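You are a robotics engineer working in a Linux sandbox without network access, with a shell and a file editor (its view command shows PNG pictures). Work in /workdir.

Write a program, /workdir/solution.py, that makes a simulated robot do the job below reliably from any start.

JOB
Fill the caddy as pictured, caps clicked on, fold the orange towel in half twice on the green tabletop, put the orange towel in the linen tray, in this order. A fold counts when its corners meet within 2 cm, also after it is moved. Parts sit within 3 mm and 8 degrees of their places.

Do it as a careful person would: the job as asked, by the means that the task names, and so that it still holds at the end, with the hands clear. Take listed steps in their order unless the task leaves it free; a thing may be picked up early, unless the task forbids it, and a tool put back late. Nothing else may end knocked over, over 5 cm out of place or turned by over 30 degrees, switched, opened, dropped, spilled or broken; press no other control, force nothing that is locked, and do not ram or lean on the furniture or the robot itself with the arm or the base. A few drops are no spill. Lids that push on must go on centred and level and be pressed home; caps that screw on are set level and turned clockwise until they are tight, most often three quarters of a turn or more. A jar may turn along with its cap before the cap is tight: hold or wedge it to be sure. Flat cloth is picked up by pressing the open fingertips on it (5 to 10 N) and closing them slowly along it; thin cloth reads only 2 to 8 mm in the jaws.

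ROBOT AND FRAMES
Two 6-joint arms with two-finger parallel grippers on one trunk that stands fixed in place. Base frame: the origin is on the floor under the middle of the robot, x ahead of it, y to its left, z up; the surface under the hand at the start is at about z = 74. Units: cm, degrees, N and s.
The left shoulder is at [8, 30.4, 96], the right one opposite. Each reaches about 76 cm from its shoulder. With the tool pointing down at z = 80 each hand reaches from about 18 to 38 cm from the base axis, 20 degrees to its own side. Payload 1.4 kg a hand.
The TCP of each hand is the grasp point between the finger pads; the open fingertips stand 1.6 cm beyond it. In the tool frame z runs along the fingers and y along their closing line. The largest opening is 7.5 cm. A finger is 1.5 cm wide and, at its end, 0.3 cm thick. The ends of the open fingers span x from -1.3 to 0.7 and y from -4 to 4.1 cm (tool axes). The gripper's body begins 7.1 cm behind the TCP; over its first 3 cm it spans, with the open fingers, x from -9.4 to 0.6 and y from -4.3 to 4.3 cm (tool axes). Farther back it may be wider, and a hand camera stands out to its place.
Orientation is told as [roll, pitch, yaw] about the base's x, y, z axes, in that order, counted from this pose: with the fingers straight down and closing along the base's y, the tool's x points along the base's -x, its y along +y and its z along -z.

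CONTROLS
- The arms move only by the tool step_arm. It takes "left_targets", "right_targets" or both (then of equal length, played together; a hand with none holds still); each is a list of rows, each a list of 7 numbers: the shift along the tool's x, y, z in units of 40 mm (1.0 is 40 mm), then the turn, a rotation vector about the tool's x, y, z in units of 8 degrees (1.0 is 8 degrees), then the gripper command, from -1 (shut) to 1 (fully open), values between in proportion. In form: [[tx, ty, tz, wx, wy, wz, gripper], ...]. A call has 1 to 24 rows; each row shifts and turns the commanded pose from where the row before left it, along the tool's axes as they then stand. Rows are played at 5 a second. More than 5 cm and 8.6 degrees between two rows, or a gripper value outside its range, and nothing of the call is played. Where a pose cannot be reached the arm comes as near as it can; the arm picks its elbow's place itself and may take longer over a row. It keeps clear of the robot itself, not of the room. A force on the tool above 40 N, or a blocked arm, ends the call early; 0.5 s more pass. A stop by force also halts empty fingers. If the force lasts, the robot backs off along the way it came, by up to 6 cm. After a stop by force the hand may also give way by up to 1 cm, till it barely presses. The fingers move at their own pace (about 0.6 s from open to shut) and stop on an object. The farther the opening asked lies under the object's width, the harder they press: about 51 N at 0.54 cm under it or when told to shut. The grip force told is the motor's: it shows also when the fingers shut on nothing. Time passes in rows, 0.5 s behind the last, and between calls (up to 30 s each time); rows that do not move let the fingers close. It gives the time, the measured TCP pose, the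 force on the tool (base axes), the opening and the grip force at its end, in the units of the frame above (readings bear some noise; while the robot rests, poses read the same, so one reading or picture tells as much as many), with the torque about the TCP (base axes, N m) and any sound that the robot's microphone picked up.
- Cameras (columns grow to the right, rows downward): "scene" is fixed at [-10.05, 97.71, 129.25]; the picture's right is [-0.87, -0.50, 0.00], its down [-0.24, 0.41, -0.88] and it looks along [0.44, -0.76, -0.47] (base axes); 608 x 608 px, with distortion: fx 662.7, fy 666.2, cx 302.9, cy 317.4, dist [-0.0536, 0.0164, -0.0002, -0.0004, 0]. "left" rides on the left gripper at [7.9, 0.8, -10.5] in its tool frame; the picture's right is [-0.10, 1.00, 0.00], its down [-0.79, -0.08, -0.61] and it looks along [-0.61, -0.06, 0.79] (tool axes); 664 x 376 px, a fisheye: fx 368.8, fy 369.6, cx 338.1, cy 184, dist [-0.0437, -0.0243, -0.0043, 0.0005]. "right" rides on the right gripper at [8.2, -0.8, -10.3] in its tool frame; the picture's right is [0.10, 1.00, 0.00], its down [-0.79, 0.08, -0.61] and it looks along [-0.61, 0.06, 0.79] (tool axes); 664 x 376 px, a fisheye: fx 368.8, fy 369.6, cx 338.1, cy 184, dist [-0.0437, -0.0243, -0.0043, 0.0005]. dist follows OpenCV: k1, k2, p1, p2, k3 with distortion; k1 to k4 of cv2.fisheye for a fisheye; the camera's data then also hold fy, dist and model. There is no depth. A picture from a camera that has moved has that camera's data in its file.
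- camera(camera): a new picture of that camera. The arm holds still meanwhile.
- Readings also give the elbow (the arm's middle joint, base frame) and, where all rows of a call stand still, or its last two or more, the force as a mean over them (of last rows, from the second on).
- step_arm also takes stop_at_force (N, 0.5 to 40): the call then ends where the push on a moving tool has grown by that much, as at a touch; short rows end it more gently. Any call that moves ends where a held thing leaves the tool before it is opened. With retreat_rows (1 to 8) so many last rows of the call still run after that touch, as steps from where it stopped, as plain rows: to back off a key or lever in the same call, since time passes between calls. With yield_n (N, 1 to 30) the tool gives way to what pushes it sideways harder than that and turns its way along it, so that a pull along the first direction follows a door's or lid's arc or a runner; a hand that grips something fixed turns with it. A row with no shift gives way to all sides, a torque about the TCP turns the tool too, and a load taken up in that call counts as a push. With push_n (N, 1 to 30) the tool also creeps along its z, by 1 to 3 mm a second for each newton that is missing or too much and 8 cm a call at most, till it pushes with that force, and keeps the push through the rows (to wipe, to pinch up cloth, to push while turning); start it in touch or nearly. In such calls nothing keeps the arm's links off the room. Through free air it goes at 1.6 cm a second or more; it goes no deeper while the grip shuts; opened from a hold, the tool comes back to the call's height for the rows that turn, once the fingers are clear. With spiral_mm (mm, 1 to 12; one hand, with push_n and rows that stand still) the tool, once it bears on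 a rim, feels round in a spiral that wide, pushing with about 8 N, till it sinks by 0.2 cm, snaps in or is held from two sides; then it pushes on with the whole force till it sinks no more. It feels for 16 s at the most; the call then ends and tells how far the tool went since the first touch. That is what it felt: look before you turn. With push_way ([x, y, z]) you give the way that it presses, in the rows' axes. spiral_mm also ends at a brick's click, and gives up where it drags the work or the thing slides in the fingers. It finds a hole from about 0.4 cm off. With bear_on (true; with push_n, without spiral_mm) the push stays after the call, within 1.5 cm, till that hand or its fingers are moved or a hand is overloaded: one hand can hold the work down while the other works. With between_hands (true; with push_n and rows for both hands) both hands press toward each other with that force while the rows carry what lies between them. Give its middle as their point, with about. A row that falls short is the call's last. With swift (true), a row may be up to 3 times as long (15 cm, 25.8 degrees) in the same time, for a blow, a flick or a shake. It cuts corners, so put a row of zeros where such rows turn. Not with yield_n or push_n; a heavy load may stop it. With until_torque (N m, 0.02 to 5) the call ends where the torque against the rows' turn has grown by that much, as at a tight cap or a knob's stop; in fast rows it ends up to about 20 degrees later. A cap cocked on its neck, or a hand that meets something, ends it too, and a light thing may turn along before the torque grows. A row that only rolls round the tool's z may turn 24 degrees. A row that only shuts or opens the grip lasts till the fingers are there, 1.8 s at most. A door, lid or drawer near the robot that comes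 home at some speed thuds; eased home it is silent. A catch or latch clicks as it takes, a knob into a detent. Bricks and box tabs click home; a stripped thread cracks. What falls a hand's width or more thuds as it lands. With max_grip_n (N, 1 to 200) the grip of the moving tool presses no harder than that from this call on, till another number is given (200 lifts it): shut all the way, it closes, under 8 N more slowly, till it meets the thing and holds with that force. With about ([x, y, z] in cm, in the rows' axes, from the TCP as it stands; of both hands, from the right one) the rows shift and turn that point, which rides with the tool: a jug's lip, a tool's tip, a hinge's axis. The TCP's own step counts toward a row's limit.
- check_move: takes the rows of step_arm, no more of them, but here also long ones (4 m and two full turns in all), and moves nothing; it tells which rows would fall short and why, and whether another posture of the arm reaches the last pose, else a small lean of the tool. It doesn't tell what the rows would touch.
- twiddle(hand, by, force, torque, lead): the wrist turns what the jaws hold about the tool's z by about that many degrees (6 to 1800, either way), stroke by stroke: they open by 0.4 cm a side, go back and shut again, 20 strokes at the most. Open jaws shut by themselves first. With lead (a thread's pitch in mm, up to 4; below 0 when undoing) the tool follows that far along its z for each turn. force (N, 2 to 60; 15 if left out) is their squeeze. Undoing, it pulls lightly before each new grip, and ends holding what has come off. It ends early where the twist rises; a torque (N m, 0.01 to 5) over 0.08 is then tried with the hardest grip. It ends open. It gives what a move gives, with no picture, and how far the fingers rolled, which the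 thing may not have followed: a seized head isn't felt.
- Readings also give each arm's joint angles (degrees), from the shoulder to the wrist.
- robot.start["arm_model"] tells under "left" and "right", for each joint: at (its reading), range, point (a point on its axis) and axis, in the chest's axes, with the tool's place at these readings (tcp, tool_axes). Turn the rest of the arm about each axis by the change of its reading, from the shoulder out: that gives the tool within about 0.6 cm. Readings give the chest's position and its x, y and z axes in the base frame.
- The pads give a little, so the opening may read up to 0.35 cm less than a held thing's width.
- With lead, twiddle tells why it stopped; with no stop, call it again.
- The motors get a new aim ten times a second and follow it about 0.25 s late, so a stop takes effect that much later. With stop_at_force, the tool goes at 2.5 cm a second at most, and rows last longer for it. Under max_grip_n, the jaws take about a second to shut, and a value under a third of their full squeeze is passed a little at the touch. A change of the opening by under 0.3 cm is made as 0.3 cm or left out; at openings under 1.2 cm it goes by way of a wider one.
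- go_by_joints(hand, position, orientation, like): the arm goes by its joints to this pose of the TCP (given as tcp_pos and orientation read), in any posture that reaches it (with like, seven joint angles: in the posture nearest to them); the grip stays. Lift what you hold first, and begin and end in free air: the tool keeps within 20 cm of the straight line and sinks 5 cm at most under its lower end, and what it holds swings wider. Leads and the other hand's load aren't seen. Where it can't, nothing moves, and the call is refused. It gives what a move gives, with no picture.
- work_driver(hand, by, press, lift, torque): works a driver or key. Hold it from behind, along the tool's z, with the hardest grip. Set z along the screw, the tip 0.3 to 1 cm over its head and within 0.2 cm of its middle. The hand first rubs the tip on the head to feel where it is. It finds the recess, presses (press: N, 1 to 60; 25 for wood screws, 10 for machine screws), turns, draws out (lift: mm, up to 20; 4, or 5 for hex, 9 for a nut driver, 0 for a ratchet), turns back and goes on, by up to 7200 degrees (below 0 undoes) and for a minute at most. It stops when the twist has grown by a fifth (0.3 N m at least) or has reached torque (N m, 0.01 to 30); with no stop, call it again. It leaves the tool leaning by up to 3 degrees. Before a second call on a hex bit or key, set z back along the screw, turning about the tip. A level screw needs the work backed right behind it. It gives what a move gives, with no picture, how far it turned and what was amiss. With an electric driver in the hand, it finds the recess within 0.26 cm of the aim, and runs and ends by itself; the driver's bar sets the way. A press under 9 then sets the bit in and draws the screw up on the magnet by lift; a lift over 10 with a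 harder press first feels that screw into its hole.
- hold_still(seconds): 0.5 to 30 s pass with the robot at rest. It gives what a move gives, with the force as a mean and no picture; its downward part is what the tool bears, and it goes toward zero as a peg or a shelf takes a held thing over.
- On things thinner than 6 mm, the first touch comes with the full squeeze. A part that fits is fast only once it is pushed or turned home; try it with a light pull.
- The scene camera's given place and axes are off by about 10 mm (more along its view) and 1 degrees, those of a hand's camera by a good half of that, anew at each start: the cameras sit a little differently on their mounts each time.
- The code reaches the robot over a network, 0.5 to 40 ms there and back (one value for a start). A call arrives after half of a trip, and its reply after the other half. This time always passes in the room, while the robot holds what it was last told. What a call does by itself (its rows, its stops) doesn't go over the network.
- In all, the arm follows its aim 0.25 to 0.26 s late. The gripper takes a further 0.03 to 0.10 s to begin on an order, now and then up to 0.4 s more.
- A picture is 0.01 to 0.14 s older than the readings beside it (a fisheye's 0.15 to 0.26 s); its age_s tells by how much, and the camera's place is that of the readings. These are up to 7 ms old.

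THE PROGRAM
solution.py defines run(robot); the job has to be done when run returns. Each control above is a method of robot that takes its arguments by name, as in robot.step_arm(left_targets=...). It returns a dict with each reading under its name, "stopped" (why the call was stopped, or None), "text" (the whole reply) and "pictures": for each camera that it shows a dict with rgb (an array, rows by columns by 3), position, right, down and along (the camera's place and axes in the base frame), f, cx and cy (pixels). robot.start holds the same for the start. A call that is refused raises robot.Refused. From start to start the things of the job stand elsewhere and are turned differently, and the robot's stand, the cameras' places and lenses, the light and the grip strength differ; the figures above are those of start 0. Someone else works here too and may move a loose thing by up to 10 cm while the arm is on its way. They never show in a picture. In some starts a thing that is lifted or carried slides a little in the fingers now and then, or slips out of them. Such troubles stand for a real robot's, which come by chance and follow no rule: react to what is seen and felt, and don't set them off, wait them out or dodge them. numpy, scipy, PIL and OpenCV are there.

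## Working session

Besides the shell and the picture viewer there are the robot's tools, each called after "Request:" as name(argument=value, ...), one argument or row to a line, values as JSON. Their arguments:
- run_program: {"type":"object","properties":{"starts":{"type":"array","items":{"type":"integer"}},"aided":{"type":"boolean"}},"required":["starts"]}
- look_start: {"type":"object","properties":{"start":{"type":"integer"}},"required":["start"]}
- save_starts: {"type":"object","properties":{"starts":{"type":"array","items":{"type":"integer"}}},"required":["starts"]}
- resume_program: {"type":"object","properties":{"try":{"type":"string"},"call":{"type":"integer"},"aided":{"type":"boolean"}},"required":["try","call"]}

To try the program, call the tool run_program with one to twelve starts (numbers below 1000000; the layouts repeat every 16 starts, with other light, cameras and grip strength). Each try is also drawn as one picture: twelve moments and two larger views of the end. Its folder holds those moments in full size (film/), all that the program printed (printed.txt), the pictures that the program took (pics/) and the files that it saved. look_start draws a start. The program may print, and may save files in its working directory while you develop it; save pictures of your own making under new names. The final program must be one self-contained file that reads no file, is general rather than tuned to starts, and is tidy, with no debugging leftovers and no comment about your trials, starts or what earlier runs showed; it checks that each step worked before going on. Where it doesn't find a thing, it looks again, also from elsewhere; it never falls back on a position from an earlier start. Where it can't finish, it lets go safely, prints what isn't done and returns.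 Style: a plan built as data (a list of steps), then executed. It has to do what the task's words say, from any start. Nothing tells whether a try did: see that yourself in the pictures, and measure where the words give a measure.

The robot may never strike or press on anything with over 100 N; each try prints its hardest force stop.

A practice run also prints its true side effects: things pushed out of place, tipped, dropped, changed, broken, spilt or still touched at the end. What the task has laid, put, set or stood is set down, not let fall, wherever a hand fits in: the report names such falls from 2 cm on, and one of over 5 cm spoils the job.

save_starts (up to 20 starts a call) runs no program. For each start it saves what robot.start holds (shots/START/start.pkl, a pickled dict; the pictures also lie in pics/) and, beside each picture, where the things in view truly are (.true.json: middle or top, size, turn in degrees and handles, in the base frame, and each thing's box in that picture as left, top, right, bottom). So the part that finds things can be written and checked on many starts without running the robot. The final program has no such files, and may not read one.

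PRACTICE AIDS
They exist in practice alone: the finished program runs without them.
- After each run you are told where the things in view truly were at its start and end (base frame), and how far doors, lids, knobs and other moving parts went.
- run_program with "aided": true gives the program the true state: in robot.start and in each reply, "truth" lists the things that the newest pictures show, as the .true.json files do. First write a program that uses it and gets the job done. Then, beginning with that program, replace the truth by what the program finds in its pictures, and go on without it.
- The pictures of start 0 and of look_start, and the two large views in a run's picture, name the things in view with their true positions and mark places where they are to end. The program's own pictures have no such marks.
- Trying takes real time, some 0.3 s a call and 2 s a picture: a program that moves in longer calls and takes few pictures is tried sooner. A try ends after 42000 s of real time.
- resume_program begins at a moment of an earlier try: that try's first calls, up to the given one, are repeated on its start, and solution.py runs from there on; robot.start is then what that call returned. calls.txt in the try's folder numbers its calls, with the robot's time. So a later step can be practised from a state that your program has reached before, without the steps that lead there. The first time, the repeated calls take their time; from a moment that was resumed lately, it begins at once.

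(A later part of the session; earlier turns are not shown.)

```bash
cd /workdir && cat src/30_vision.py src/35_things.py
```

```text
# ---------------------------------------------------------------- pictures

OTHER, TABLE, BLUE, GREEN, PINK, ORANGE, YELLOW, WOOD, PALE, GREY, DARK, UNSEEN = range(12)


class View:
    """A picture with its lens, its pose in the base frame and a colour label for each pixel."""

    def __init__(self, picture):
        self.rgb = np.asarray(picture["rgb"], np.float32)
        self.height, self.width = self.rgb.shape[:2]
        self.focal = vec(picture["f"], picture["fy"])
        self.centre = vec(picture["cx"], picture["cy"])
        self.dist = np.array(picture["dist"], float)
        self.fisheye = picture["model"] == "fisheye"
        self.pose = camera_pose(picture)
        self.labels = self.label_colours()

    def label_colours(self):
        """Colours are judged against the tabletop's, which takes out exposure and colour cast."""
        level = np.log(cv2.GaussianBlur(self.rgb, (0, 0), 0.7) + 8)
        red, blue, bright = level[..., 0] - level[..., 1], level[..., 2] - level[..., 1], level.max(axis=2)
        table = (red < -0.07) & (red > -0.45) & (blue < -0.03) & (blue > -0.45) & (bright > 4.2)
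        usual = (-0.16, -0.21, 5.0)
        if table.sum() > 4000:
            usual = [np.median(channel[table]) for channel in (red, blue, bright)]
        red, blue, bright = red - usual[0], blue - usual[1], bright - usual[2]
        shade = np.minimum(bright, 0)
        labels = np.full(red.shape, OTHER, np.uint8)
        neutral = (red > 0.08) & (red < 0.42) & (blue > -0.16) & (blue < 0.42)
        labels[neutral] = GREY
        labels[neutral & (bright > -0.3)] = PALE
        labels[(bright < -0.55) & (red > -0.05) & (red < 0.5) & (blue > -0.25)] = DARK
        labels[(red < 0.085) & (blue < 0.13) & (blue > -0.6)] = TABLE
        labels[(red > 0.15) & (blue < -0.2)] = WOOD
        labels[(bright < -1.05) | ((bright < -0.7) & (red > 0.085))] = DARK
        labels[(red > 0.1) & (red < 0.62) & (blue < -0.6 + 0.3 * shade)] = YELLOW
        labels[(red > 0.56 - 0.15 * shade) & (blue < 0.08)] = ORANGE
        labels[(red > 0.42 - 0.1 * shade) & (blue > 0.13)] = PINK
        labels[(red < 0.1) & (blue - 0.25 * red > 0.42)] = BLUE
        labels[(red < -0.1) & (blue < -0.1) & (red + blue < -0.42 + 0.65 * shade)] = GREEN
        self.creamy, self.ruddy = bright - 3 * blue, red
        return labels

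    @property
    def eye(self):
        return self.pose[:3, 3]

    def project(self, points):
        """Pixels of base-frame points; those behind or far beside the camera land outside the picture."""
        local = (np.asarray(points, float) - self.eye) @ self.pose[:3, :3]
        radius = np.maximum(np.hypot(local[..., 0], local[..., 1]), 1e-9)
        angle = np.arctan2(radius, local[..., 2])
        k = self.dist
        if self.fisheye:
            a = angle * angle
            spread = np.where(angle < 1.15, angle * (1 + a * (k[0] + a * (k[1] + a * (k[2] + a * k[3])))), 2 * angle)
        else:
            a = np.tan(np.minimum(angle, 1.0)) ** 2
            spread = np.sqrt(a) * (1 + a * (k[0] + a * k[1]))
        return self.centre + self.focal * local[..., :2] * (spread / radius)[..., None]

    def rays(self, pixels):
        flat = (np.asarray(pixels, float) - self.centre) / self.focal
        spread = np.maximum(np.linalg.norm(flat, axis=-1), 1e-9)
        k, guess = self.dist, spread
        for _ in range(12):
            a = guess * guess
            grown = 1 + a * (k[0] + a * (k[1] + (a * (k[2] + a * k[3]) if self.fisheye else 0)))
            guess = np.minimum(spread / grown, 1.25)
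        angle = guess if self.fisheye else np.arctan(guess)
        local = np.concatenate([flat * (np.sin(angle) / spread)[..., None], np.cos(angle)[..., None]], axis=-1)
        return local @ self.pose[:3, :3].T

    def on_level(self, pixels, z):
        rays = self.rays(pixels)
        return self.eye + rays * ((z - self.eye[2]) / np.minimum(rays[..., 2], -1e-3))[..., None]

    def inside(self, pixels, border=0):
        u, v = pixels[..., 0], pixels[..., 1]
        within_lens = np.linalg.norm((pixels - self.centre) / self.focal, axis=-1) < 0.93
        return (u >= border) & (v >= border) & (u <= self.width - 1 - border) & (v <= self.height - 1 - border) & within_lens

    def labels_at(self, pixels):
        u = np.clip(np.rint(pixels[..., 0]), 0, self.width - 1).astype(int)
        v = np.clip(np.rint(pixels[..., 1]), 0, self.height - 1).astype(int)
        return np.where(self.inside(pixels), self.labels[v, u], UNSEEN)

    def cover(self, shape, T, grow=0):
        """The pixels that a shape takes up."""
        mask = np.zeros((self.height, self.width), np.uint8)
        for piece in shape:
            pixels = self.project(apply(T, piece.points))
            if self.inside(pixels, -30).any():
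                cv2.fillConvexPoly(mask, cv2.convexHull(np.rint(pixels).astype(np.int32)), 1)
        kernel = np.ones((2 * abs(grow) + 1,) * 2, np.uint8)
        return (cv2.dilate if grow > 0 else cv2.erode)(mask, kernel) > 0

    def facing(self, solids):
        """The pixels whose rays meet large solids that stand in the base frame."""
        grid = np.stack(np.meshgrid(np.arange(2, self.width, 4), np.arange(2, self.height, 4)), axis=-1)
        met = np.any([np.isfinite(solid.entry(self.eye, self.rays(grid).reshape(-1, 3))) for solid in solids], axis=0)
        return cv2.resize(met.reshape(grid.shape[:2]).astype(np.uint8), (self.width, self.height)) > 0

    def showing(self, colours, labels=None):
        return (colours >> (self.labels if labels is None else labels).astype(int)) & 1 > 0

    def sample(self, image, pixels):
        pixels = pixels.astype(np.float32)
        return cv2.remap(image, pixels[..., 0], pixels[..., 1], cv2.INTER_LINEAR, borderMode=cv2.BORDER_REPLICATE)

    def find_edges(self, pixels, normals, colours, reach, against_dark):
        """Along each normal, how far off the nearest place lies where the wanted colour ends (nan: none)."""
        offsets = np.arange(-reach - 4, reach + 4.01, 0.5)
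        lines = pixels[:, None] + offsets[None, :, None] * normals[:, None]
        labels = self.labels_at(lines)
        own = self.showing(colours[:, None], labels).astype(int)
        unknown = (labels == UNSEEN) | ((labels == DARK) & (own == 0) & (not against_dark))
        middle = np.arange(8, len(offsets) - 8)
        before = sum(own[:, middle - k] for k in (0, 1, 3, 5))
        after = sum(own[:, middle + k] | unknown[:, middle + k] for k in (3, 5, 7))
        ends = (before == 4) & (own[:, middle + 1] == 0) & (after == 0)
        nearest = middle[np.argmin(np.where(ends, np.abs(offsets[middle]), 1e3), axis=1)]
        window = np.arange(-6, 7)
        profile = self.sample(self.rgb, lines)[np.arange(len(pixels))[:, None], nearest[:, None] + window]
        change = profile[:, -2:].mean(axis=1) - profile[:, :2].mean(axis=1)
        slope = np.einsum("nkc,nc->nk", profile[:, 2:] - profile[:, :-2], unit(change))
        weight = np.maximum(slope - 0.4 * slope.max(axis=1, keepdims=True), 0)
        found = offsets[nearest] + 0.5 * (weight @ window[1:-1]) / np.maximum(weight.sum(axis=1), 1e-6)
        found[~ends.any(axis=1) | (np.linalg.norm(change, axis=1) < 12)] = np.nan
        return found, ~unknown[:, len(offsets) // 2 + np.arange(-6, 7, 3)].any(axis=1)


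# ---------------------------------------------------------------- shapes and their outlines

class Piece:
    """A convex solid whose outline shows in the given colours."""

    def __init__(self, corners, colours, spacing=0.3, is_round=False):
        self.corners, self.is_round = np.asarray(corners, float), is_round
        self.low, self.high = self.corners.min(axis=0), self.corners.max(axis=0)
        self.colours = sum(1 << colour for colour in colours)
        hull = ConvexHull(self.corners)
        self.planes = np.unique(hull.equations.round(6), axis=0)
        self.middle = self.corners.mean(axis=0)
        self.radius = np.linalg.norm(self.corners - self.middle, axis=1).max()
        rows = []
        for face, (triangle, neighbours) in enumerate(zip(hull.simplices, hull.neighbors)):
            for k, other in enumerate(neighbours):
                first, second = hull.equations[face, :3], hull.equations[other, :3]
                if other > face and first @ second < 0.9999:
                    a, b = self.corners[np.delete(triangle, k)]
                    count = max(1, round(norm(b - a) / spacing))
                    rows += [(a + (b - a) * (i + 0.5) / count, unit(b - a), first, second) for i in range(count)]
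        self.points, self.tangents, self.first, self.second = np.array(rows).transpose(1, 0, 2)

    def painted(self, *colours):
        piece = copy.copy(self)
        piece.colours = sum(1 << colour for colour in colours)
        return piece

    def moved(self, shift):
        piece = copy.copy(self)
        for name in ("corners", "points", "middle", "low", "high"):
            setattr(piece, name, getattr(self, name) + shift)
        piece.planes = np.column_stack([self.planes[:, :3], self.planes[:, 3] - self.planes[:, :3] @ shift])
        return piece

    def entry(self, eye, rays):
        """Distance at which each ray enters the solid (inf: it misses), in the solid's frame."""
        gap = -(self.planes[:, :3] @ eye + self.planes[:, 3])
        rate = rays @ self.planes[:, :3].T
        reach = gap / np.where(np.abs(rate) < 1e-9, 1e-9, rate)
        enter = np.where(rate < 0, reach, -np.inf).max(axis=1)
        leave = np.where(rate >= 0, reach, np.inf).min(axis=1)
        return np.where((enter < leave) & (leave > 0), enter, np.inf)

    def gap(self, points):
        """Distance of points from the upright column that holds the solid (below 0: inside)."""
        aside, half = np.abs(points - (self.low + self.high) / 2)[:, :2], (self.high - self.low)[:2] / 2
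        over = np.linalg.norm(aside, axis=1, keepdims=True) - half[0] if self.is_round else aside - half
        over = np.column_stack([over, points[:, 2] - self.high[2]])
        return np.linalg.norm(np.maximum(over, 0), axis=1) + np.minimum(over.max(axis=1), 0)


def turned(profile, colours, at=(0, 0), sides=36):
    """A solid of revolution from (radius, height) pairs."""
    angles = np.arange(sides) * 2 * np.pi / sides
    corners = [(at[0] + r * math.cos(a), at[1] + r * math.sin(a), z) for r, z in profile for a in angles]
    return Piece(corners, colours, is_round=True)


def block(size, low, colours, at=(0, 0), rounding=0.0, spacing=0.3):
    signs = np.array([(x, y, z) for x in (-1, 1) for y in (-1, 1) for z in (-1, 1)], float)
    bulge = unit(np.array([(x, y, z) for x in range(3) for y in range(3) for z in range(3) if max(x, y, z) == 2], float))
    corners = (np.array(size) / 2 - rounding + rounding * (bulge if rounding else bulge[:1]))[None] * signs[:, None]
    return Piece(corners.reshape(-1, 3) + (at[0], at[1], low + size[2] / 2), colours, spacing)


def outline(view, shape, T, others=(), whole=False):
    """The visible outline of a shape at pose T: points, their pixels, outward normals and colours."""
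    eye = apply(inverse(T), view.eye)
    solids = [(piece, T) for piece in shape] + [(piece, place) for pieces, place in others for piece in pieces]
    found = []
    for piece in shape:
        if not piece.colours:
            continue
        sight = piece.points - eye
        rim = (np.einsum("ij,ij->i", piece.first, sight) < 0) != (np.einsum("ij,ij->i", piece.second, sight) < 0)
        out = unit(np.cross(piece.tangents[rim], sight[rim]))
        out *= np.sign(np.einsum("ij,ij->i", out, (piece.first + piece.second)[rim]))[:, None]
        points, out, along = apply(T, piece.points[rim]), out @ T[:3, :3].T, piece.tangents[rim] @ T[:3, :3].T
        depth = np.linalg.norm(points - view.eye, axis=1)
        rays = unit(points + out * (2.0 * depth / view.focal[0])[:, None] - view.eye)
        clear = np.ones(len(points), bool)
        for solid, place in solids:
            to_middle = apply(place, solid.middle) - view.eye
            near = np.linalg.norm(np.cross(rays, to_middle), axis=1) < solid.radius
            if solid is not piece and near.any():
                hit = solid.entry(apply(inverse(place), view.eye), rays[near] @ place[:3, :3])
                clear[near] &= np.isinf(hit) if solid.colours & piece.colours or not solid.colours else hit > depth[near] - 0.4
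        found.append((points[clear], out[clear], along[clear], np.full(clear.sum(), piece.colours)))
    points, out, along, colours = (np.concatenate(column) for column in zip(*found))
    pixels = view.project(points)
    normals = unit(view.project(points + 0.01 * along) - pixels)[:, ::-1] * (1, -1)
    normals *= np.sign(np.einsum("ij,ij->i", normals, view.project(points + 0.01 * out) - pixels))[:, None]
    shown = view.inside(pixels, 3) | whole
    return points[shown], pixels[shown], normals[shown], colours[shown]


class Fit:
    """A shape's pose as a picture shows it, with how much of the outline bears it out."""

    def __init__(self, T, information=None, matched=0, share=0.0):
        self.pose, self.matched, self.share = T, matched, share
        self.information = np.zeros((6, 6)) if information is None else information

    def good(self, matched=20, share=0.55):
        return self.matched >= matched and self.share >= share


def stiffness(shift, turn):
    """The weight of a prior from its spreads: cm along, and degrees about, the base's axes."""
    return np.diag(1 / np.r_[np.broadcast_to(shift, 3), np.radians(np.broadcast_to(turn, 3))] ** 2)


def fit_outline(view, shape, start, prior, others=(), reach=12, against_dark=False, centre=None):
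    """Move a shape from its start pose until its outline lies on the picture's colour edges."""
    T, centre = start, start if centre is None else centre
    fit = Fit(start)
    for span in [reach, reach] + [s for s in (24, 12, 6, 6) if s < reach] + [3, 3]:
        points, pixels, normals, colours = outline(view, shape, T, others)
        if len(points) < 6:
            return Fit(start)
        off, visible = view.find_edges(pixels, normals, colours, span, against_dark)
        seen = np.isfinite(off)
        if seen.sum() < 6:
            return Fit(start)
        points, pixels, normals, off = points[seen], pixels[seen], normals[seen], off[seen]
        rate = np.stack([np.einsum("ij,ij->i", view.project(points + 0.01 * axis) - pixels, normals) for axis in np.eye(3)], 1) / 0.01
        J = np.hstack([rate, np.cross(points - T[:3, 3], rate)])
        step, pull = np.zeros(6), prior @ difference(centre, T)
        for width in (span / 2, span / 3, span / 5, span / 5):
            weight = 1 / (1 + ((off - J @ step) / width) ** 2) ** 2 / max(width, 0.8) ** 2
            information = J.T @ (J * weight[:, None])
            step = np.linalg.solve(information + prior, J.T @ (weight * off) + pull)
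        T = nudged(T, step)
        matched = int((np.abs(off - J @ step) < 1.3).sum())
        fit = Fit(T, information, matched, matched / max(matched, visible.sum(), 1))
    return fit


def on_table(x, y, yaw=0.0):
    return pose((x, y, TABLE_Z), turn_z(yaw))


def search(view, shape, centre, reach, yaws, slack=0.3):
    """Places on the table, as x, y and yaw, where the picture shows a shape's outline, best first."""
    axis = np.arange(-reach, reach + 0.01, 1.3 * slack)
    grid = np.stack(np.meshgrid(axis + centre[0], axis + centre[1], [TABLE_Z]), axis=-1).reshape(-1, 3)
    key = shape[-1]
    away = cv2.distanceTransform((~view.showing(key.colours)).astype(np.uint8), cv2.DIST_L2, 3)
    pixels, scales = view.project(grid + key.middle), view.focal[0] / np.linalg.norm(grid - view.eye, axis=1)
    near = view.sample(away, pixels.reshape(len(axis), -1, 2)).ravel() < 0.35 * key.radius * scales
    seeds = near & view.inside(pixels) & (scales > 5)
    grid, scales = grid[seeds], scales[seeds]
    cells = np.unique(grid[:, :2] // 6, axis=0, return_inverse=True)[1].ravel()
    found = []
    for cell in np.unique(cells):
        places, scale = grid[cells == cell], scales[cells == cell].mean()
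        middle = places.mean(axis=0)
        for yaw in yaws:
            points, _, normals, colours = outline(view, shape, pose(middle, turn_z(yaw)), whole=True)
            some = slice(None, None, 1 + len(points) // 48)
            pixels = view.project(points[some] + (places - middle)[:, None])
            inner, outer = (view.labels_at(pixels + sign * max(slack * scale, 2.0) * normals[some]) for sign in (-1, 1))
            seen = (inner != UNSEEN) & (outer != UNSEEN)
            borne = seen & view.showing(colours[some], inner) & ~view.showing(colours[some], outer)
            scores = borne.sum(axis=1) / np.maximum(seen.sum(axis=1), 0.7 * seen.shape[1] + 1e-6)
            found.append((scores.max(), vec(*places[scores.argmax(), :2], yaw)))
    best = []
    for score, spot in sorted(found, key=lambda entry: -entry[0]):
        if score > 0.42 and all(norm((spot - other)[:2]) > 1.5 for other in best):
            best.append(spot)
    return best[:4]
# ---------------------------------------------------------------- the things of the job

WHITE = (PALE, GREY)
METAL = (PALE, GREY, DARK, WOOD, OTHER, YELLOW)
FLOOR = 0.8
COLOURS = {"blue": BLUE, "green": GREEN, "pink": PINK}
RINGS = {"blue": (3.3, 7.19), "green": (3.3, 0.98), "pink": (3.3, -5.23)}
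MUG_RING, SOAP_DISH, BRUSH_DISH, SLOT = (-3.0, 7.77), (-3.17, 1.63), (-3.17, -5.06), (3.23, -9.7)
COLLAR = 9.04


def bottle_shape(colour):
    return [turned([(1.85, 0), (1.89, 0.05), (1.89, 3.3)], [colour]),
            turned([(1.92, 3.3), (1.92, 7.08)], WHITE),
            turned([(1.89, 7.08), (1.89, 7.71), (1.31, 8.48)], [colour]),
            turned([(1.34, 8.8), (1.34, COLLAR)], [colour]),
            turned([(0.89, 8.48), (0.89, 10.04), (0.76, 10.2)], [colour])]


def cap_shape(colour):
    return [turned([(1.35, 0), (1.35, 1.87), (1.23, 2.0)], [colour])]


def ring_shape(colour, at=(0, 0)):
    return [turned([(2.365, FLOOR), (2.365, 3.37)], [colour], at)]


def disc(radius, thickness, colours):
    """A coin about its middle, its faces looking along y."""
    angles = np.arange(24) * np.pi / 12
    return Piece([(radius * math.sin(a), y, radius * math.cos(a)) for a in angles
                  for y in (-thickness / 2, thickness / 2)], colours, 0.15)


@functools.lru_cache(maxsize=64)
def finger_shape(width):
    """Both fingers in the tool's frame."""
    shape = []
    for side in (1, -1):
        def level(z, front, back, thickness):
            return [(front, side * width / 2, z), (front, side * (width / 2 + thickness), z),
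                    (back, side * width / 2, z), (back, side * (width / 2 + 0.15), z)]

        tip, knee, root = level(1.65, 0.47, -0.71, 0.28), level(-0.62, 0.45, -2.49, 0.69), level(-3, 0.45, -3.93, 1.61)
        shape += [Piece(tip + knee, [DARK, GREY], 0.15), Piece(knee + root, [DARK, GREY], 0.15),
                  Piece(level(-2.9, 0.55, -4.03, 1.7) + level(-7, 1, -9, 3), [])]
    return shape


MUG = [turned([(2.15, 0), (2.47, 6.95), (2.42, 7.0)], [YELLOW])]
SOAP = [block((3.4, 5.0, 2.17), 0, WHITE, rounding=0.51)]
BRISTLES = (2.2, 6.1, 1.35)
BRUSH = [block(BRISTLES, 1.15, []), block((2.4, 6.4, 1.2), 0, METAL + (ORANGE,), rounding=0.3)]
ROUGH_BRUSH = [block((2.3, 6.2, 2.4), 0, METAL + (ORANGE,), rounding=0.3), block((1, 1, 0.5), 0.3, (WOOD, YELLOW))]
HOLDER = [block((2.7, 0.9, 2.4), 0.4, []), block((4.0, 3.0, 0.02), 0.38, METAL)]
ROUGH_HOLDER = [block((4.0, 3.0, 0.02), 0.38, METAL), block((1.5, 0.1, 1.5), 1.2, (YELLOW, WOOD))]
COIN = [disc(1.3, 0.22, (YELLOW, WOOD, OTHER))]
CADDY = [block((12.37, 21.6, 0.585), FLOOR - 0.585, WHITE, rounding=0.29),
         turned([(2.65, FLOOR), (2.65, 2.37)], WHITE, MUG_RING),
         block((4.15, 5.7, 0.87), FLOOR, WHITE, SOAP_DISH),
         block((3.15, 7.15, 0.87), FLOOR, WHITE, BRUSH_DISH),
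         block((3.45, 1.0, 1.22), FLOOR, WHITE, SLOT)]
CADDY += [ring_shape(COLOURS[name], at)[0] for name, at in RINGS.items()]
TRAY = [Piece([(x * (14 + r * math.cos(a)), y * (9 + r * math.sin(a)), z) for r, z in ((1.35, 0), (1.5, 4.4))
               for a in np.radians(range(0, 91, 22)) for x in (1, -1) for y in (1, -1)], [BLUE], 0.5)]
FURNITURE = [block((40, 90, 11), TABLE_Z, [], (-4.5, 0)), turned([(6, 85), (6, 104)], [], (7, 30.4)),
             turned([(6, 85), (6, 104)], [], (7, -30.4))]


class Thing:
    """Something to be found. It lies at a spot on the table, or rides on a holder: a hand or another thing."""

    def __init__(self, name, shape, period=0, rough=None):
        self.name, self.shape, self.rough, self.period = name, shape, rough or shape, period
        self.spot, self.index, self.placed = None, None, False
        self.holder, self.offset, self.seated, self.hints = None, None, False, []
        self.height, self.large = max(piece.high[2] for piece in shape), shape[0].radius > 10
        self.colours = functools.reduce(lambda a, b: a | b, [piece.colours for piece in shape + self.rough])

    @property
    def found(self):
        return self.holder.found if isinstance(self.holder, Thing) else self.placed

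    def pose(self):
        return on_table(*self.spot) if self.holder is None else self.holder.pose() @ self.offset

    def put_on(self, holder, offset, seated=False):
        self.holder, self.offset, self.seated, self.placed, self.hints = holder, offset, seated, True, []

    def lose(self):
        self.holder, self.offset, self.seated, self.placed = None, None, False, False


def job_things():
    things = [Thing("caddy", CADDY, 360)]
    things += [Thing(f"{name} bottle", bottle_shape(colour)) for name, colour in COLOURS.items()]
    things += [Thing("mug", MUG)]
    things += [Thing(f"{name} cap", cap_shape(colour)) for name, colour in COLOURS.items()]
    things += [Thing("soap", SOAP, 180), Thing("brush", BRUSH, 180, ROUGH_BRUSH),
               Thing("coin holder", HOLDER, 180, ROUGH_HOLDER), Thing("coin", COIN, 180), Thing("tray", TRAY, 180)]
    things[-2].put_on(things[-3], pose((0, 0, 1.75)))
    return {thing.name: thing for thing in things}
```

```bash
cd /workdir && cat src/40_scene.py src/50_reach.py
```

```text
# ---------------------------------------------------------------- where things are

class Scene:
    """A Kalman filter over both arms' errors and the spots of the things on the table."""

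    def __init__(self, rig):
        self.rig, self.things = rig, job_things()
        self.caddy, self.tray = self.things["caddy"], self.things["tray"]
        size = len(Arm.ERRORS)
        self.mean = np.r_[Arm.ERRORS, Arm.ERRORS, np.zeros(3 * len(self.things))]
        self.cov = np.diag(np.r_[Arm.SPREADS, Arm.SPREADS, np.ones(3 * len(self.things))] ** 2)
        for i, arm in enumerate(rig.arms):
            arm.index, arm.errors = np.arange(size) + i * size, self.mean[i * size:(i + 1) * size]
        for i, thing in enumerate(self.things.values()):
            first = 2 * size + 3 * i
            thing.index, thing.spot = np.arange(3) + first, self.mean[first:first + 3]

    def look(self, arm):
        """A new picture from a hand's camera, with that hand's fingers masked."""
        view = View(self.rig.robot.camera(camera=arm.name)["pictures"][arm.name])
        local, kept = arm.index[15:], math.exp(-arm.travelled / 45)
        self.mean[local] *= kept
        self.cov[local] *= kept
        self.cov[:, local] *= kept
        self.cov[local, local] += (1 - kept ** 2) * Arm.SPREADS[15:] ** 2
        view.arm, view.pose, arm.travelled = arm, arm.camera(), 0.0
        fingers = finger_shape(round(max(arm.width, 0.0), 2))
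        if arm.width > 3 and not self.held_by(arm):
            self.measure_fingers(view, fingers)
        robot = view.cover(fingers, arm.pose(), 5) | view.facing(FURNITURE[:1])
        view.labels[robot & view.showing(1 << DARK | 1 << GREY)] = UNSEEN
        view.labels[view.cover(fingers, arm.pose(), 1)] = UNSEEN
        return view

    def held_by(self, arm):
        return [thing for thing in self.things.values() if thing.holder is arm]

    def rates(self, view, where, index):
        """How the pose at which something appears in a picture changes with the state."""
        H, seen = np.zeros((6, len(self.mean))), where()
        for i in np.r_[view.arm.index, index].astype(int):
            self.mean[i] += 0.01
            H[:, i] = difference(view.pose @ inverse(view.arm.camera()) @ where(), seen) / 0.01
            self.mean[i] -= 0.01
        return H

    def correct(self, view, H, spread, step, information):
        """Take in a fitted pose, which lies a step from the expected one."""
        prior = np.linalg.inv(spread)
        gain = self.cov @ H.T @ prior
        self.mean += gain @ step
        self.cov -= gain @ (spread - np.linalg.inv(prior + information)) @ gain.T
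        view.pose = view.arm.camera()

    def measure_fingers(self, view, fingers):
        tool, H = view.arm.pose(), self.rates(view, view.arm.pose, [])
        spread = H @ self.cov @ H.T + np.linalg.inv(stiffness(0.12, 0.5))
        reach = 40 if spread[0, 0] > 0.1 else 10
        fit = fit_outline(view, fingers, tool, np.linalg.inv(spread), reach=reach, against_dark=True)
        if fit.good(35, 0.5):
            self.correct(view, H, spread, difference(fit.pose, tool), fit.information)

    def spread_of(self, view, thing):
        """The rates of a thing's apparent pose, and its covariance."""
        base = thing
        while isinstance(base.holder, Thing):
            base = base.holder
        H = self.rates(view, thing.pose, base.index)
        sight, size = thing.pose()[:3, 3] - view.eye, 2 * max(piece.radius for piece in thing.shape)
        noise = np.linalg.inv(stiffness(0.03, 0.25 + 5 / size) if base is thing else stiffness(0.15, 2.5))
        noise[:3, :3] += np.outer(sight, sight) * (0.004 + 0.001 * norm(sight) / size) ** 2
        return H, H @ self.cov @ H.T + noise

    def around(self, view, thing):
        """The other things that may hide a part of this one."""
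        middle = apply(thing.pose(), (0, 0, thing.height / 2))
        reach = max(piece.radius for piece in thing.shape) + 7
        return [(other.shape, other.pose()) for other in self.things.values() if other.found and other is not thing
                and norm(cross(other.pose()[:3, 3] - middle, unit(middle - view.eye))) < reach + 8 * other.large]

    def forget(self, thing, spot, shift=3.0, turn=15.0):
        """Start a thing's spot afresh."""
        thing.spot[:] = spot
        self.cov[thing.index] = self.cov[:, thing.index] = 0
        self.cov[thing.index, thing.index] = vec(shift, shift, turn) ** 2

    def measure(self, view, thing, start=None, share=0.6):
        """Fit a thing's outline from where it is expected, or from another start. Returns the fit, if it is sound."""
        expected = thing.pose()
        if not view.inside(view.project(apply(expected, (0, 0, thing.height / 2))), -25 - 20 * thing.height - 200 * thing.large):
            return None
        H, spread = self.spread_of(view, thing)
        prior, others = np.linalg.inv(spread), self.around(view, thing)
        fit = fit_outline(view, thing.shape, expected if start is None else start, prior, others,
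                          reach=10, centre=expected)
        step = difference(fit.pose, expected)
        inner = view.cover(thing.shape, fit.pose, -2) & (view.labels != UNSEEN)
        for shape, place in others:
            if norm(place[:3, 3] - view.eye) < norm(expected[:3, 3] - view.eye) + 4 and shape is not CADDY:
                inner &= ~view.cover(shape, place)
        filled = view.showing(thing.colours)[inner].sum() / max(inner.sum(), 1)
        enough = 0.4 * len(outline(view, thing.shape, fit.pose, others, whole=True)[0])
        surprise = step @ prior @ step
        glimpsed = start is None and thing.found and fit.good(30, 0.75) and surprise < 20
        if not (glimpsed or fit.good(max(12, min(enough, 110)), share)) or filled < 0.7 or surprise > 40:
            return None
        self.correct(view, H, spread, step, fit.information)
        return fit

    def find(self, view, thing, roam=0.0):
        """Look for a loose thing where it is expected, then round about. One that was moved gets a new spot."""
        doubt = 0.0
        if thing.found:
            doubt = math.sqrt(np.trace(self.spread_of(view, thing)[1][:2, :2]))
            if doubt < 1.2 and self.measure(view, thing, share=0.7):
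                return True
            centre, reach = thing.spot.copy(), max(roam, 1.5 + 3 * doubt)
        else:
            centre, reach = view.on_level(view.centre, TABLE_Z), 45.0
        old = self.mean.copy(), self.cov.copy()
        spots = self.candidates(view, thing, centre, reach)
        if doubt > 1.2 and thing.large:
            spots += sorted(centre + lattice((-6, 6), (-6, 6), (0, 0), 1.5), key=lambda spot: norm(spot - centre))
        for spot in spots:
            spot[2] = thing.spot[2] + wrap(spot[2] - thing.spot[2], thing.period or 1e-6)
            if thing.found and self.measure(view, thing, on_table(*spot)):
                return True
        for spot in spots if not thing.found or (roam and doubt < 1.2) else []:
            self.forget(thing, spot)
            if self.measure(view, thing, share=0.68):
                thing.put_on(None, None)
                return True
            self.mean[:], self.cov = old[0], old[1].copy()
        thing.hints += [] if thing.found else spots[:2]
        return False

    def in_plain_sight(self, view, thing):
        """Whether nearly all of a thing would show in a picture."""
        points = np.vstack([piece.corners[::5] for piece in thing.shape])
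        eye_level = norm(thing.pose()[:3, 3] - view.eye)
        mask = view.labels == UNSEEN
        for shape, place in self.around(view, thing):
            if norm(place[:3, 3] - view.eye) < eye_level + 3 and shape is not CADDY:
                mask = mask | view.cover(shape, place)
        pixels = view.project(apply(thing.pose(), points))
        hidden = view.sample(mask.astype(np.float32), pixels[None]).ravel() > 0
        return eye_level < 48 and (view.inside(pixels, 4) & ~hidden).mean() > 0.9

    def candidates(self, view, thing, centre, reach):
        if thing is self.tray:
            return search(view, TRAY, centre, reach, np.arange(-90, 90, 8), 0.9)
        if thing is not self.caddy:
            yaws = np.arange(0, thing.period or 1, 10)
            return [spot for spot in search(view, thing.rough, centre, reach, yaws) if self.may_lie_at(spot)]
        rings = [(vec(*RINGS[name]), spot[:2]) for name, colour in COLOURS.items()
                 for spot in search(view, ring_shape(colour), centre, reach + 8, [0], 0.4)]
        pairs = []
        for (a, seen_a), (b, seen_b) in itertools.combinations(rings, 2):
            if norm(a - b) > 1 and abs(norm(seen_a - seen_b) / norm(a - b) - 1) < 0.17:
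                yaw = bearing(seen_a - seen_b) - bearing(a - b)
                pairs.append((-norm(a - b), vec(*((seen_a + seen_b) / 2 - turn_z(yaw)[:2, :2] @ (a + b) / 2), yaw)))
        return [spot for _, spot in sorted(pairs, key=lambda pair: pair[0])][:5]

    def may_lie_at(self, spot):
        """Loose things lie between the robot and the picture board, whose drawings are not to be taken for them."""
        x, y, _ = apply(inverse(self.caddy.pose()), (*spot[:2], TABLE_Z))
        return self.caddy.found and spot[0] > 12 and -34 < x < 8.5 and -50 < y < 30

    def update(self, view, wanted=None):
        """Find or refresh the loose things in a picture: the large ones, then with those masked the small ones."""
        seen, things = set(), list(self.things.values())
        for group in [things[:5]] + [[thing] for thing in things[5:]]:
            for thing in group:
                if thing.holder is None and thing.name != "coin" and (thing is not self.tray or view.arm is self.rig.right):
                    due = thing.found and self.in_plain_sight(view, thing)
                    if self.find(view, thing, 14.0 if due or thing is wanted else 0.0):
                        seen.add(thing)
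                    elif due and self.shows_table(view, thing):
                        thing.lose()
                elif thing.seated and thing.name.endswith("bottle") and self.measure(view, thing, share=0.7):
                    seen.add(thing)
            for thing in group:
                if thing.found:
                    self.mask(view, thing)
        return seen

    def mask(self, view, thing):
        """Blank a thing out of a picture, but for what stands before it."""
        T, own = thing.pose(), np.zeros(view.labels.shape, bool)
        for colours in {piece.colours for piece in thing.shape}:
            own |= view.cover([piece for piece in thing.shape if piece.colours == colours], T, 2) & view.showing(colours or thing.colours)
        for shape, place in self.around(view, thing):
            if norm(place[:3, 3] - view.eye) < norm(T[:3, 3] - view.eye) + 6 * (thing is self.caddy) and shape is not CADDY:
                own &= ~view.cover(shape, place, 3)
        view.labels[own] = UNSEEN

    def glance(self):
        """Take hints of where missing things may be from the room's camera."""
        view = View(self.rig.robot.camera(camera="scene")["pictures"]["scene"])
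        for thing in self.things.values():
            if thing.found:
                self.mask(view, thing)
        for thing in self.things.values():
            if not thing.found and thing.holder is None and thing is not self.tray:
                thing.hints += self.candidates(view, thing, vec(40, 25), 45.0)[:2]

    def shows_table(self, view, thing):
        """Whether there is bare table where a thing should surely be."""
        sure = np.trace(self.spread_of(view, thing)[1][:2, :2]) < 0.5
        return sure and (view.labels[view.cover(thing.shape, thing.pose())] == TABLE).mean() > 0.7

    def refit(self, view, thing, about, prior):
        """The pose of a thing that may be off the table, fitted about one of its points, or None."""
        others, expected = self.around(view, thing), thing.pose()
        if thing.name == "soap":
            view = copy.copy(view)
            white = view.cover(CADDY, self.caddy.pose(), 3) & view.showing(self.things["soap"].colours)
            beside = white & ~view.cover(thing.shape, expected, 10)
            if beside.sum() > 300:
                plain = white & (cv2.blur(view.creamy, (3, 3)) < np.median(view.creamy[beside]) + 0.2)
                view.labels = np.where(plain, OTHER, view.labels)
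            others = [([piece.painted(OTHER) for piece in shape] if shape is CADDY else shape, T) for shape, T in others]
        shape = [piece.moved(-about) for piece in thing.shape]
        if thing.name == "brush":
            shape[1] = shape[1].painted(WOOD, YELLOW, ORANGE, OTHER)
        for reach in (12, 30):
            fit = fit_outline(view, shape, expected @ pose(about), prior, others, reach=reach)
            if fit.good(12, 0.55):
                return fit.pose @ pose(-about)
        return None

    def measure_held(self, view, thing):
        """Refit how a thing sits in the fingers. Returns whether it showed."""
        tool = view.arm.pose()
        axes = np.kron(np.eye(2), tool[:3, :3])
        prior = axes @ stiffness((0.3, 0.1, 0.3), (1.5, 4, 0.7 if thing.period else 2)) @ axes.T
        seen = self.refit(view, thing, apply(inverse(thing.offset), PAD), prior)
        if seen is not None:
            thing.offset = inverse(tool) @ seen
        return seen is not None

    def measure_seated(self, view, thing):
        """Refit how a thing sits on another. Returns whether it showed."""
        if thing.name == "brush":
            wood = view.showing(1 << WOOD | 1 << YELLOW | 1 << ORANGE)
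            inside, around = (wood & view.cover(thing.shape[1:], thing.pose(), grow) for grow in (3, 25))
            return inside.sum() > max(150, 0.9 * around.sum())
        seen = self.refit(view, thing, vec(0, 0, thing.height / 2), stiffness(0.25, 5))
        if seen is not None:
            thing.offset = inverse(thing.holder.pose()) @ seen
        return seen is not None
# ---------------------------------------------------------------- room for the hand

CRUISE = 90.0


@functools.lru_cache(maxsize=32)
def finger_points(opening):
    points = []
    for z in np.arange(1.65, -6.5, -0.8):
        back = np.interp(-z, (-1.65, 0.62, 2.9, 4.9, 5.6), (-0.75, -2.55, -4.7, -7.7, -9.6))
        thickness = np.interp(-z, (-1.65, 0.62, 3.0, 6.0), (0.3, 0.7, 1.6, 2.4))
        for x in np.linspace(back, 0.55, 2 + int(0.55 - back)):
            outer = opening / 2 + np.interp(x, (back, 0.55), (0.3 + 0.25 * thickness, thickness))
            points += [(x, side * y, z) for side in (1, -1) for y in (opening / 2, outer)]
    return np.array(points)


def clearance(scene, T, opening, between=()):
    """How near the hand at T comes to anything but the table. The fingers may touch what is between them."""
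    body = apply(T, HAND_BODY)
    points = np.vstack([body, apply(T, finger_points(round(opening, 1)))])
    gaps = [from_trunk(points) - 0.5, body[:, 2].min() - TABLE_Z - 0.8]
    if scene.caddy.found:
        local = apply(inverse(scene.caddy.pose()), points)
        gaps.append((0.8 * (7.5 + 0.73 * local[:, 2] - local[:, 0])).min())
    for thing in scene.things.values():
        if thing.found and not isinstance(thing.holder, Arm):
            local = apply(inverse(thing.pose()), body if thing in between else points)
            local = local[np.linalg.norm(local, axis=1) < 18]
            low = 2.1 if thing is scene.caddy else 0.0
            gaps += [piece.gap(local).min() for piece in thing.shape if len(local) and piece.high[2] > low]
    return min(gaps)


def bulk(arm, q):
    """Balls that make up an arm at these joint angles: their middles and radii."""
    T, joints, _ = arm.kin.chain(q)
    hand = apply(T, np.vstack([HAND_BODY, finger_points(5.0)[::4]]))
    links = np.vstack([np.linspace(joints[i], joints[i + 1], count) for i, count in ((2, 9), (3, 3), (4, 3))])
    return np.vstack([hand, links]), np.r_[np.zeros(len(hand)), np.full(len(links), 4.5)]


def apart(arm, T, other, q=None):
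    """How far an arm with its hand at T keeps from the other arm."""
    joints = arm.joints_for(T)
    if joints is None:
        return -math.inf
    (mine, sizes), (theirs, their_sizes) = bulk(arm, joints), bulk(other, other.here if q is None else q)
    return (cdist(mine, theirs) - sizes[:, None] - their_sizes).min()


def facing(arm, point):
    """The hand's most natural yaw at a point."""
    return float(np.clip(0.6 * bearing(point - arm.kin.points[0]), -45, 45))


def in_line_of_sight(scene, eye, point):
    """Whether neither the robot nor a tall thing stands between an eye and a point."""
    rays = unit(point + np.array([(0, 0, 0), (0, 0, TABLE_Z - point[2])]) - eye)
    solids = [(piece, np.eye(4)) for piece in FURNITURE]
    solids += [(piece, thing.pose()) for thing in scene.things.values() if thing.found and thing.height > 5
               and not isinstance(thing.holder, Arm) and norm((thing.pose()[:3, 3] - point)[:2]) > 2 for piece in thing.shape[:3]]
    return all(piece.entry(apply(inverse(T), eye), rays @ T[:3, :3]).min() > norm(point - eye) for piece, T in solids)


def vantage(scene, arm, point, height, pitch=-5.0, yaw=None):
    """A free pose, with the TCP at a height, from which the hand's camera has a point well in view."""
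    yaw = facing(arm, point) if yaw is None else yaw
    choices = itertools.product((0, 15, -15, 30, -30, 50, -50, 75, -75, 100, -100), (0, 10, -10, -20, 20), (25, 18, 32), (0, 4))
    hidden = []
    for turn, lean, angle, rise in sorted(choices, key=lambda c: abs(c[0]) + 1.5 * abs(c[1]) + 2 * abs(c[2] - 25) + 6 * c[3]):
        R = tool_axes(0, pitch + lean, yaw + turn)
        eye, ray = R @ arm.mount[:3, 3], R @ vec(-math.sin(math.radians(angle)), 0, math.cos(math.radians(angle)))
        if ray[2] < -0.3:
            T = pose(point - eye - ray * (point[2] - eye[2] - height - rise) / ray[2], R)
            clear = in_line_of_sight(scene, T[:3, 3] + eye, point)
            if (clear or not hidden) and clearance(scene, T, WIDEST) > 1.5 and arm.reaches(T):
                if clear:
                    return T
                hidden.append(T)
    if not hidden:
        raise Trouble(f"the {arm.name} hand finds no place to look at {point.round()} from")
    return hidden[0]


# A grip: the height of the point taken on the thing, that point in the tool's frame, the jaws' width for each
# turn of the hand against the thing (None: any turn), the squeeze, the room beside the fingers, the best pitch.
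Grip = namedtuple("Grip", "height point widths force room pitch")

# A hold: the hand's poses in the frames of the thing and of its seat, and the jaws' width on it and before.
Hold = namedtuple("Hold", "pick place width opening gaps cost")


def comfort(gap):
    return float(np.interp(gap, (-1, 0, 0.5, 1.5), (-6, -2, -0.4, 0)))


def choose_hold(scene, arm, thing, grip, base, seat, ways_in, shunned=()):
    """How to take a thing and seat it upright, with the most room for the hand at both ends.

    ways_in are the poses, in the seat's frame, that the thing passes on its way there.
    """
    thin, lying = thing.name == "coin", thing.pose()
    between = (thing, thing.holder, None if base is scene.caddy else base)

    def best(at, turn, roll, pitch, opening, tried=()):
        ranked, upright = [], bearing(at[:3, 0])
        for yaw in range(-120, 121, 10) if turn is None else [wrap(upright + turn)]:
            R = tool_axes(roll, pitch, yaw)
            T = pose(apply(at, (0, 0, grip.height)) - R @ grip.point, R)
            gap = clearance(scene, T, opening, between)
            repeats = sum(math.degrees(norm(rotvec(R @ other.T))) < 14 for other in tried)
            hidden = at is lying and not in_line_of_sight(scene, apply(T, arm.mount[:3, 3]) + 3 * UP, at[:3, 3] + UP)
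            cost = abs(wrap(yaw - facing(arm, at[:3, 3]))) / 150 + 0.8 * repeats + 0.5 * hidden - comfort(gap)
            ranked.append((cost, gap, T))
        for cost, gap, T in sorted(ranked, key=lambda entry: entry[0]):
            passed = [shifted(T, 5 * UP)] if at is lying else [at @ way @ inverse(at) @ T for way in ways_in]
            if gap > -0.6 and arm.reaches(T, *passed, margin=3.0):
                least = min(gap, clearance(scene, passed[-1], opening, between))
                return cost + comfort(gap) - comfort(least), least, inverse(at) @ T
        return math.inf, None, None

    def cheapest(entries):
        return min(entries, key=lambda entry: entry[0])

    def taken(turns, width, roll, pitches):
        entries = []
        for room, turn, pitch in itertools.product((grip.room, 0.55 * grip.room), turns, pitches):
            opening = min(WIDEST, width + 2 * room)
            cost, gap, T = best(lying, turn, roll, pitch, opening, shunned)
            entries.append((cost + 0.6 * (grip.room - room) + abs(pitch - grip.pitch) / 120, gap, T, opening))
        return cheapest(entries)

    options, pitches = [], range(30, -51, -5)
    any_way = taken((0, 180), grip.widths[0], 0, pitches) if thin else None
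    for (turn, width), pitch in itertools.product(grip.widths.items(), pitches):
        turns = [None] if turn is None else [turn, turn + 180]
        for roll in range(-12, 13, 3) if thin else (0, 8, -8) if turn else (0,):
            cost, gap, place = cheapest(best(seat, way, roll, pitch, width + 0.5) for way in turns)
            if place is not None:
                pick = any_way or taken(turns, width, roll, [pitch])
                cost += pick[0] + abs(pitch - grip.pitch) / 120 + abs(roll) / 30 + 0.3 * bool(turn)
                options.append((cost, Hold(pick[2], place, width, pick[3], (pick[1], gap), cost)))
    cost, hold = min(options, key=lambda entry: entry[0], default=(math.inf, None))
    return hold if cost < math.inf else None


def free_spots(scene, thing):
    """Places on the table that are easy to reach, the clearest first."""
    others = np.array([other.pose()[:3, 3] for other in scene.things.values() if other.found and other is not thing])
    others = np.vstack([others, apply(scene.caddy.pose(), lattice((-6, 6), (-11, 11), (0, 0), 4))])
    spots = lattice((30, 42), (10, 50), (TABLE_Z, TABLE_Z), 2.0)
    room = np.linalg.norm((spots[:, None] - others)[..., :2], axis=2).min(axis=1)
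    worth = np.minimum(room, 11) - 0.1 * np.linalg.norm(spots - thing.pose()[:3, 3], axis=1)
    return [spots[i] for i in np.argsort(-worth) if scene.may_lie_at(spots[i] + (-3, 3, 0))]
```

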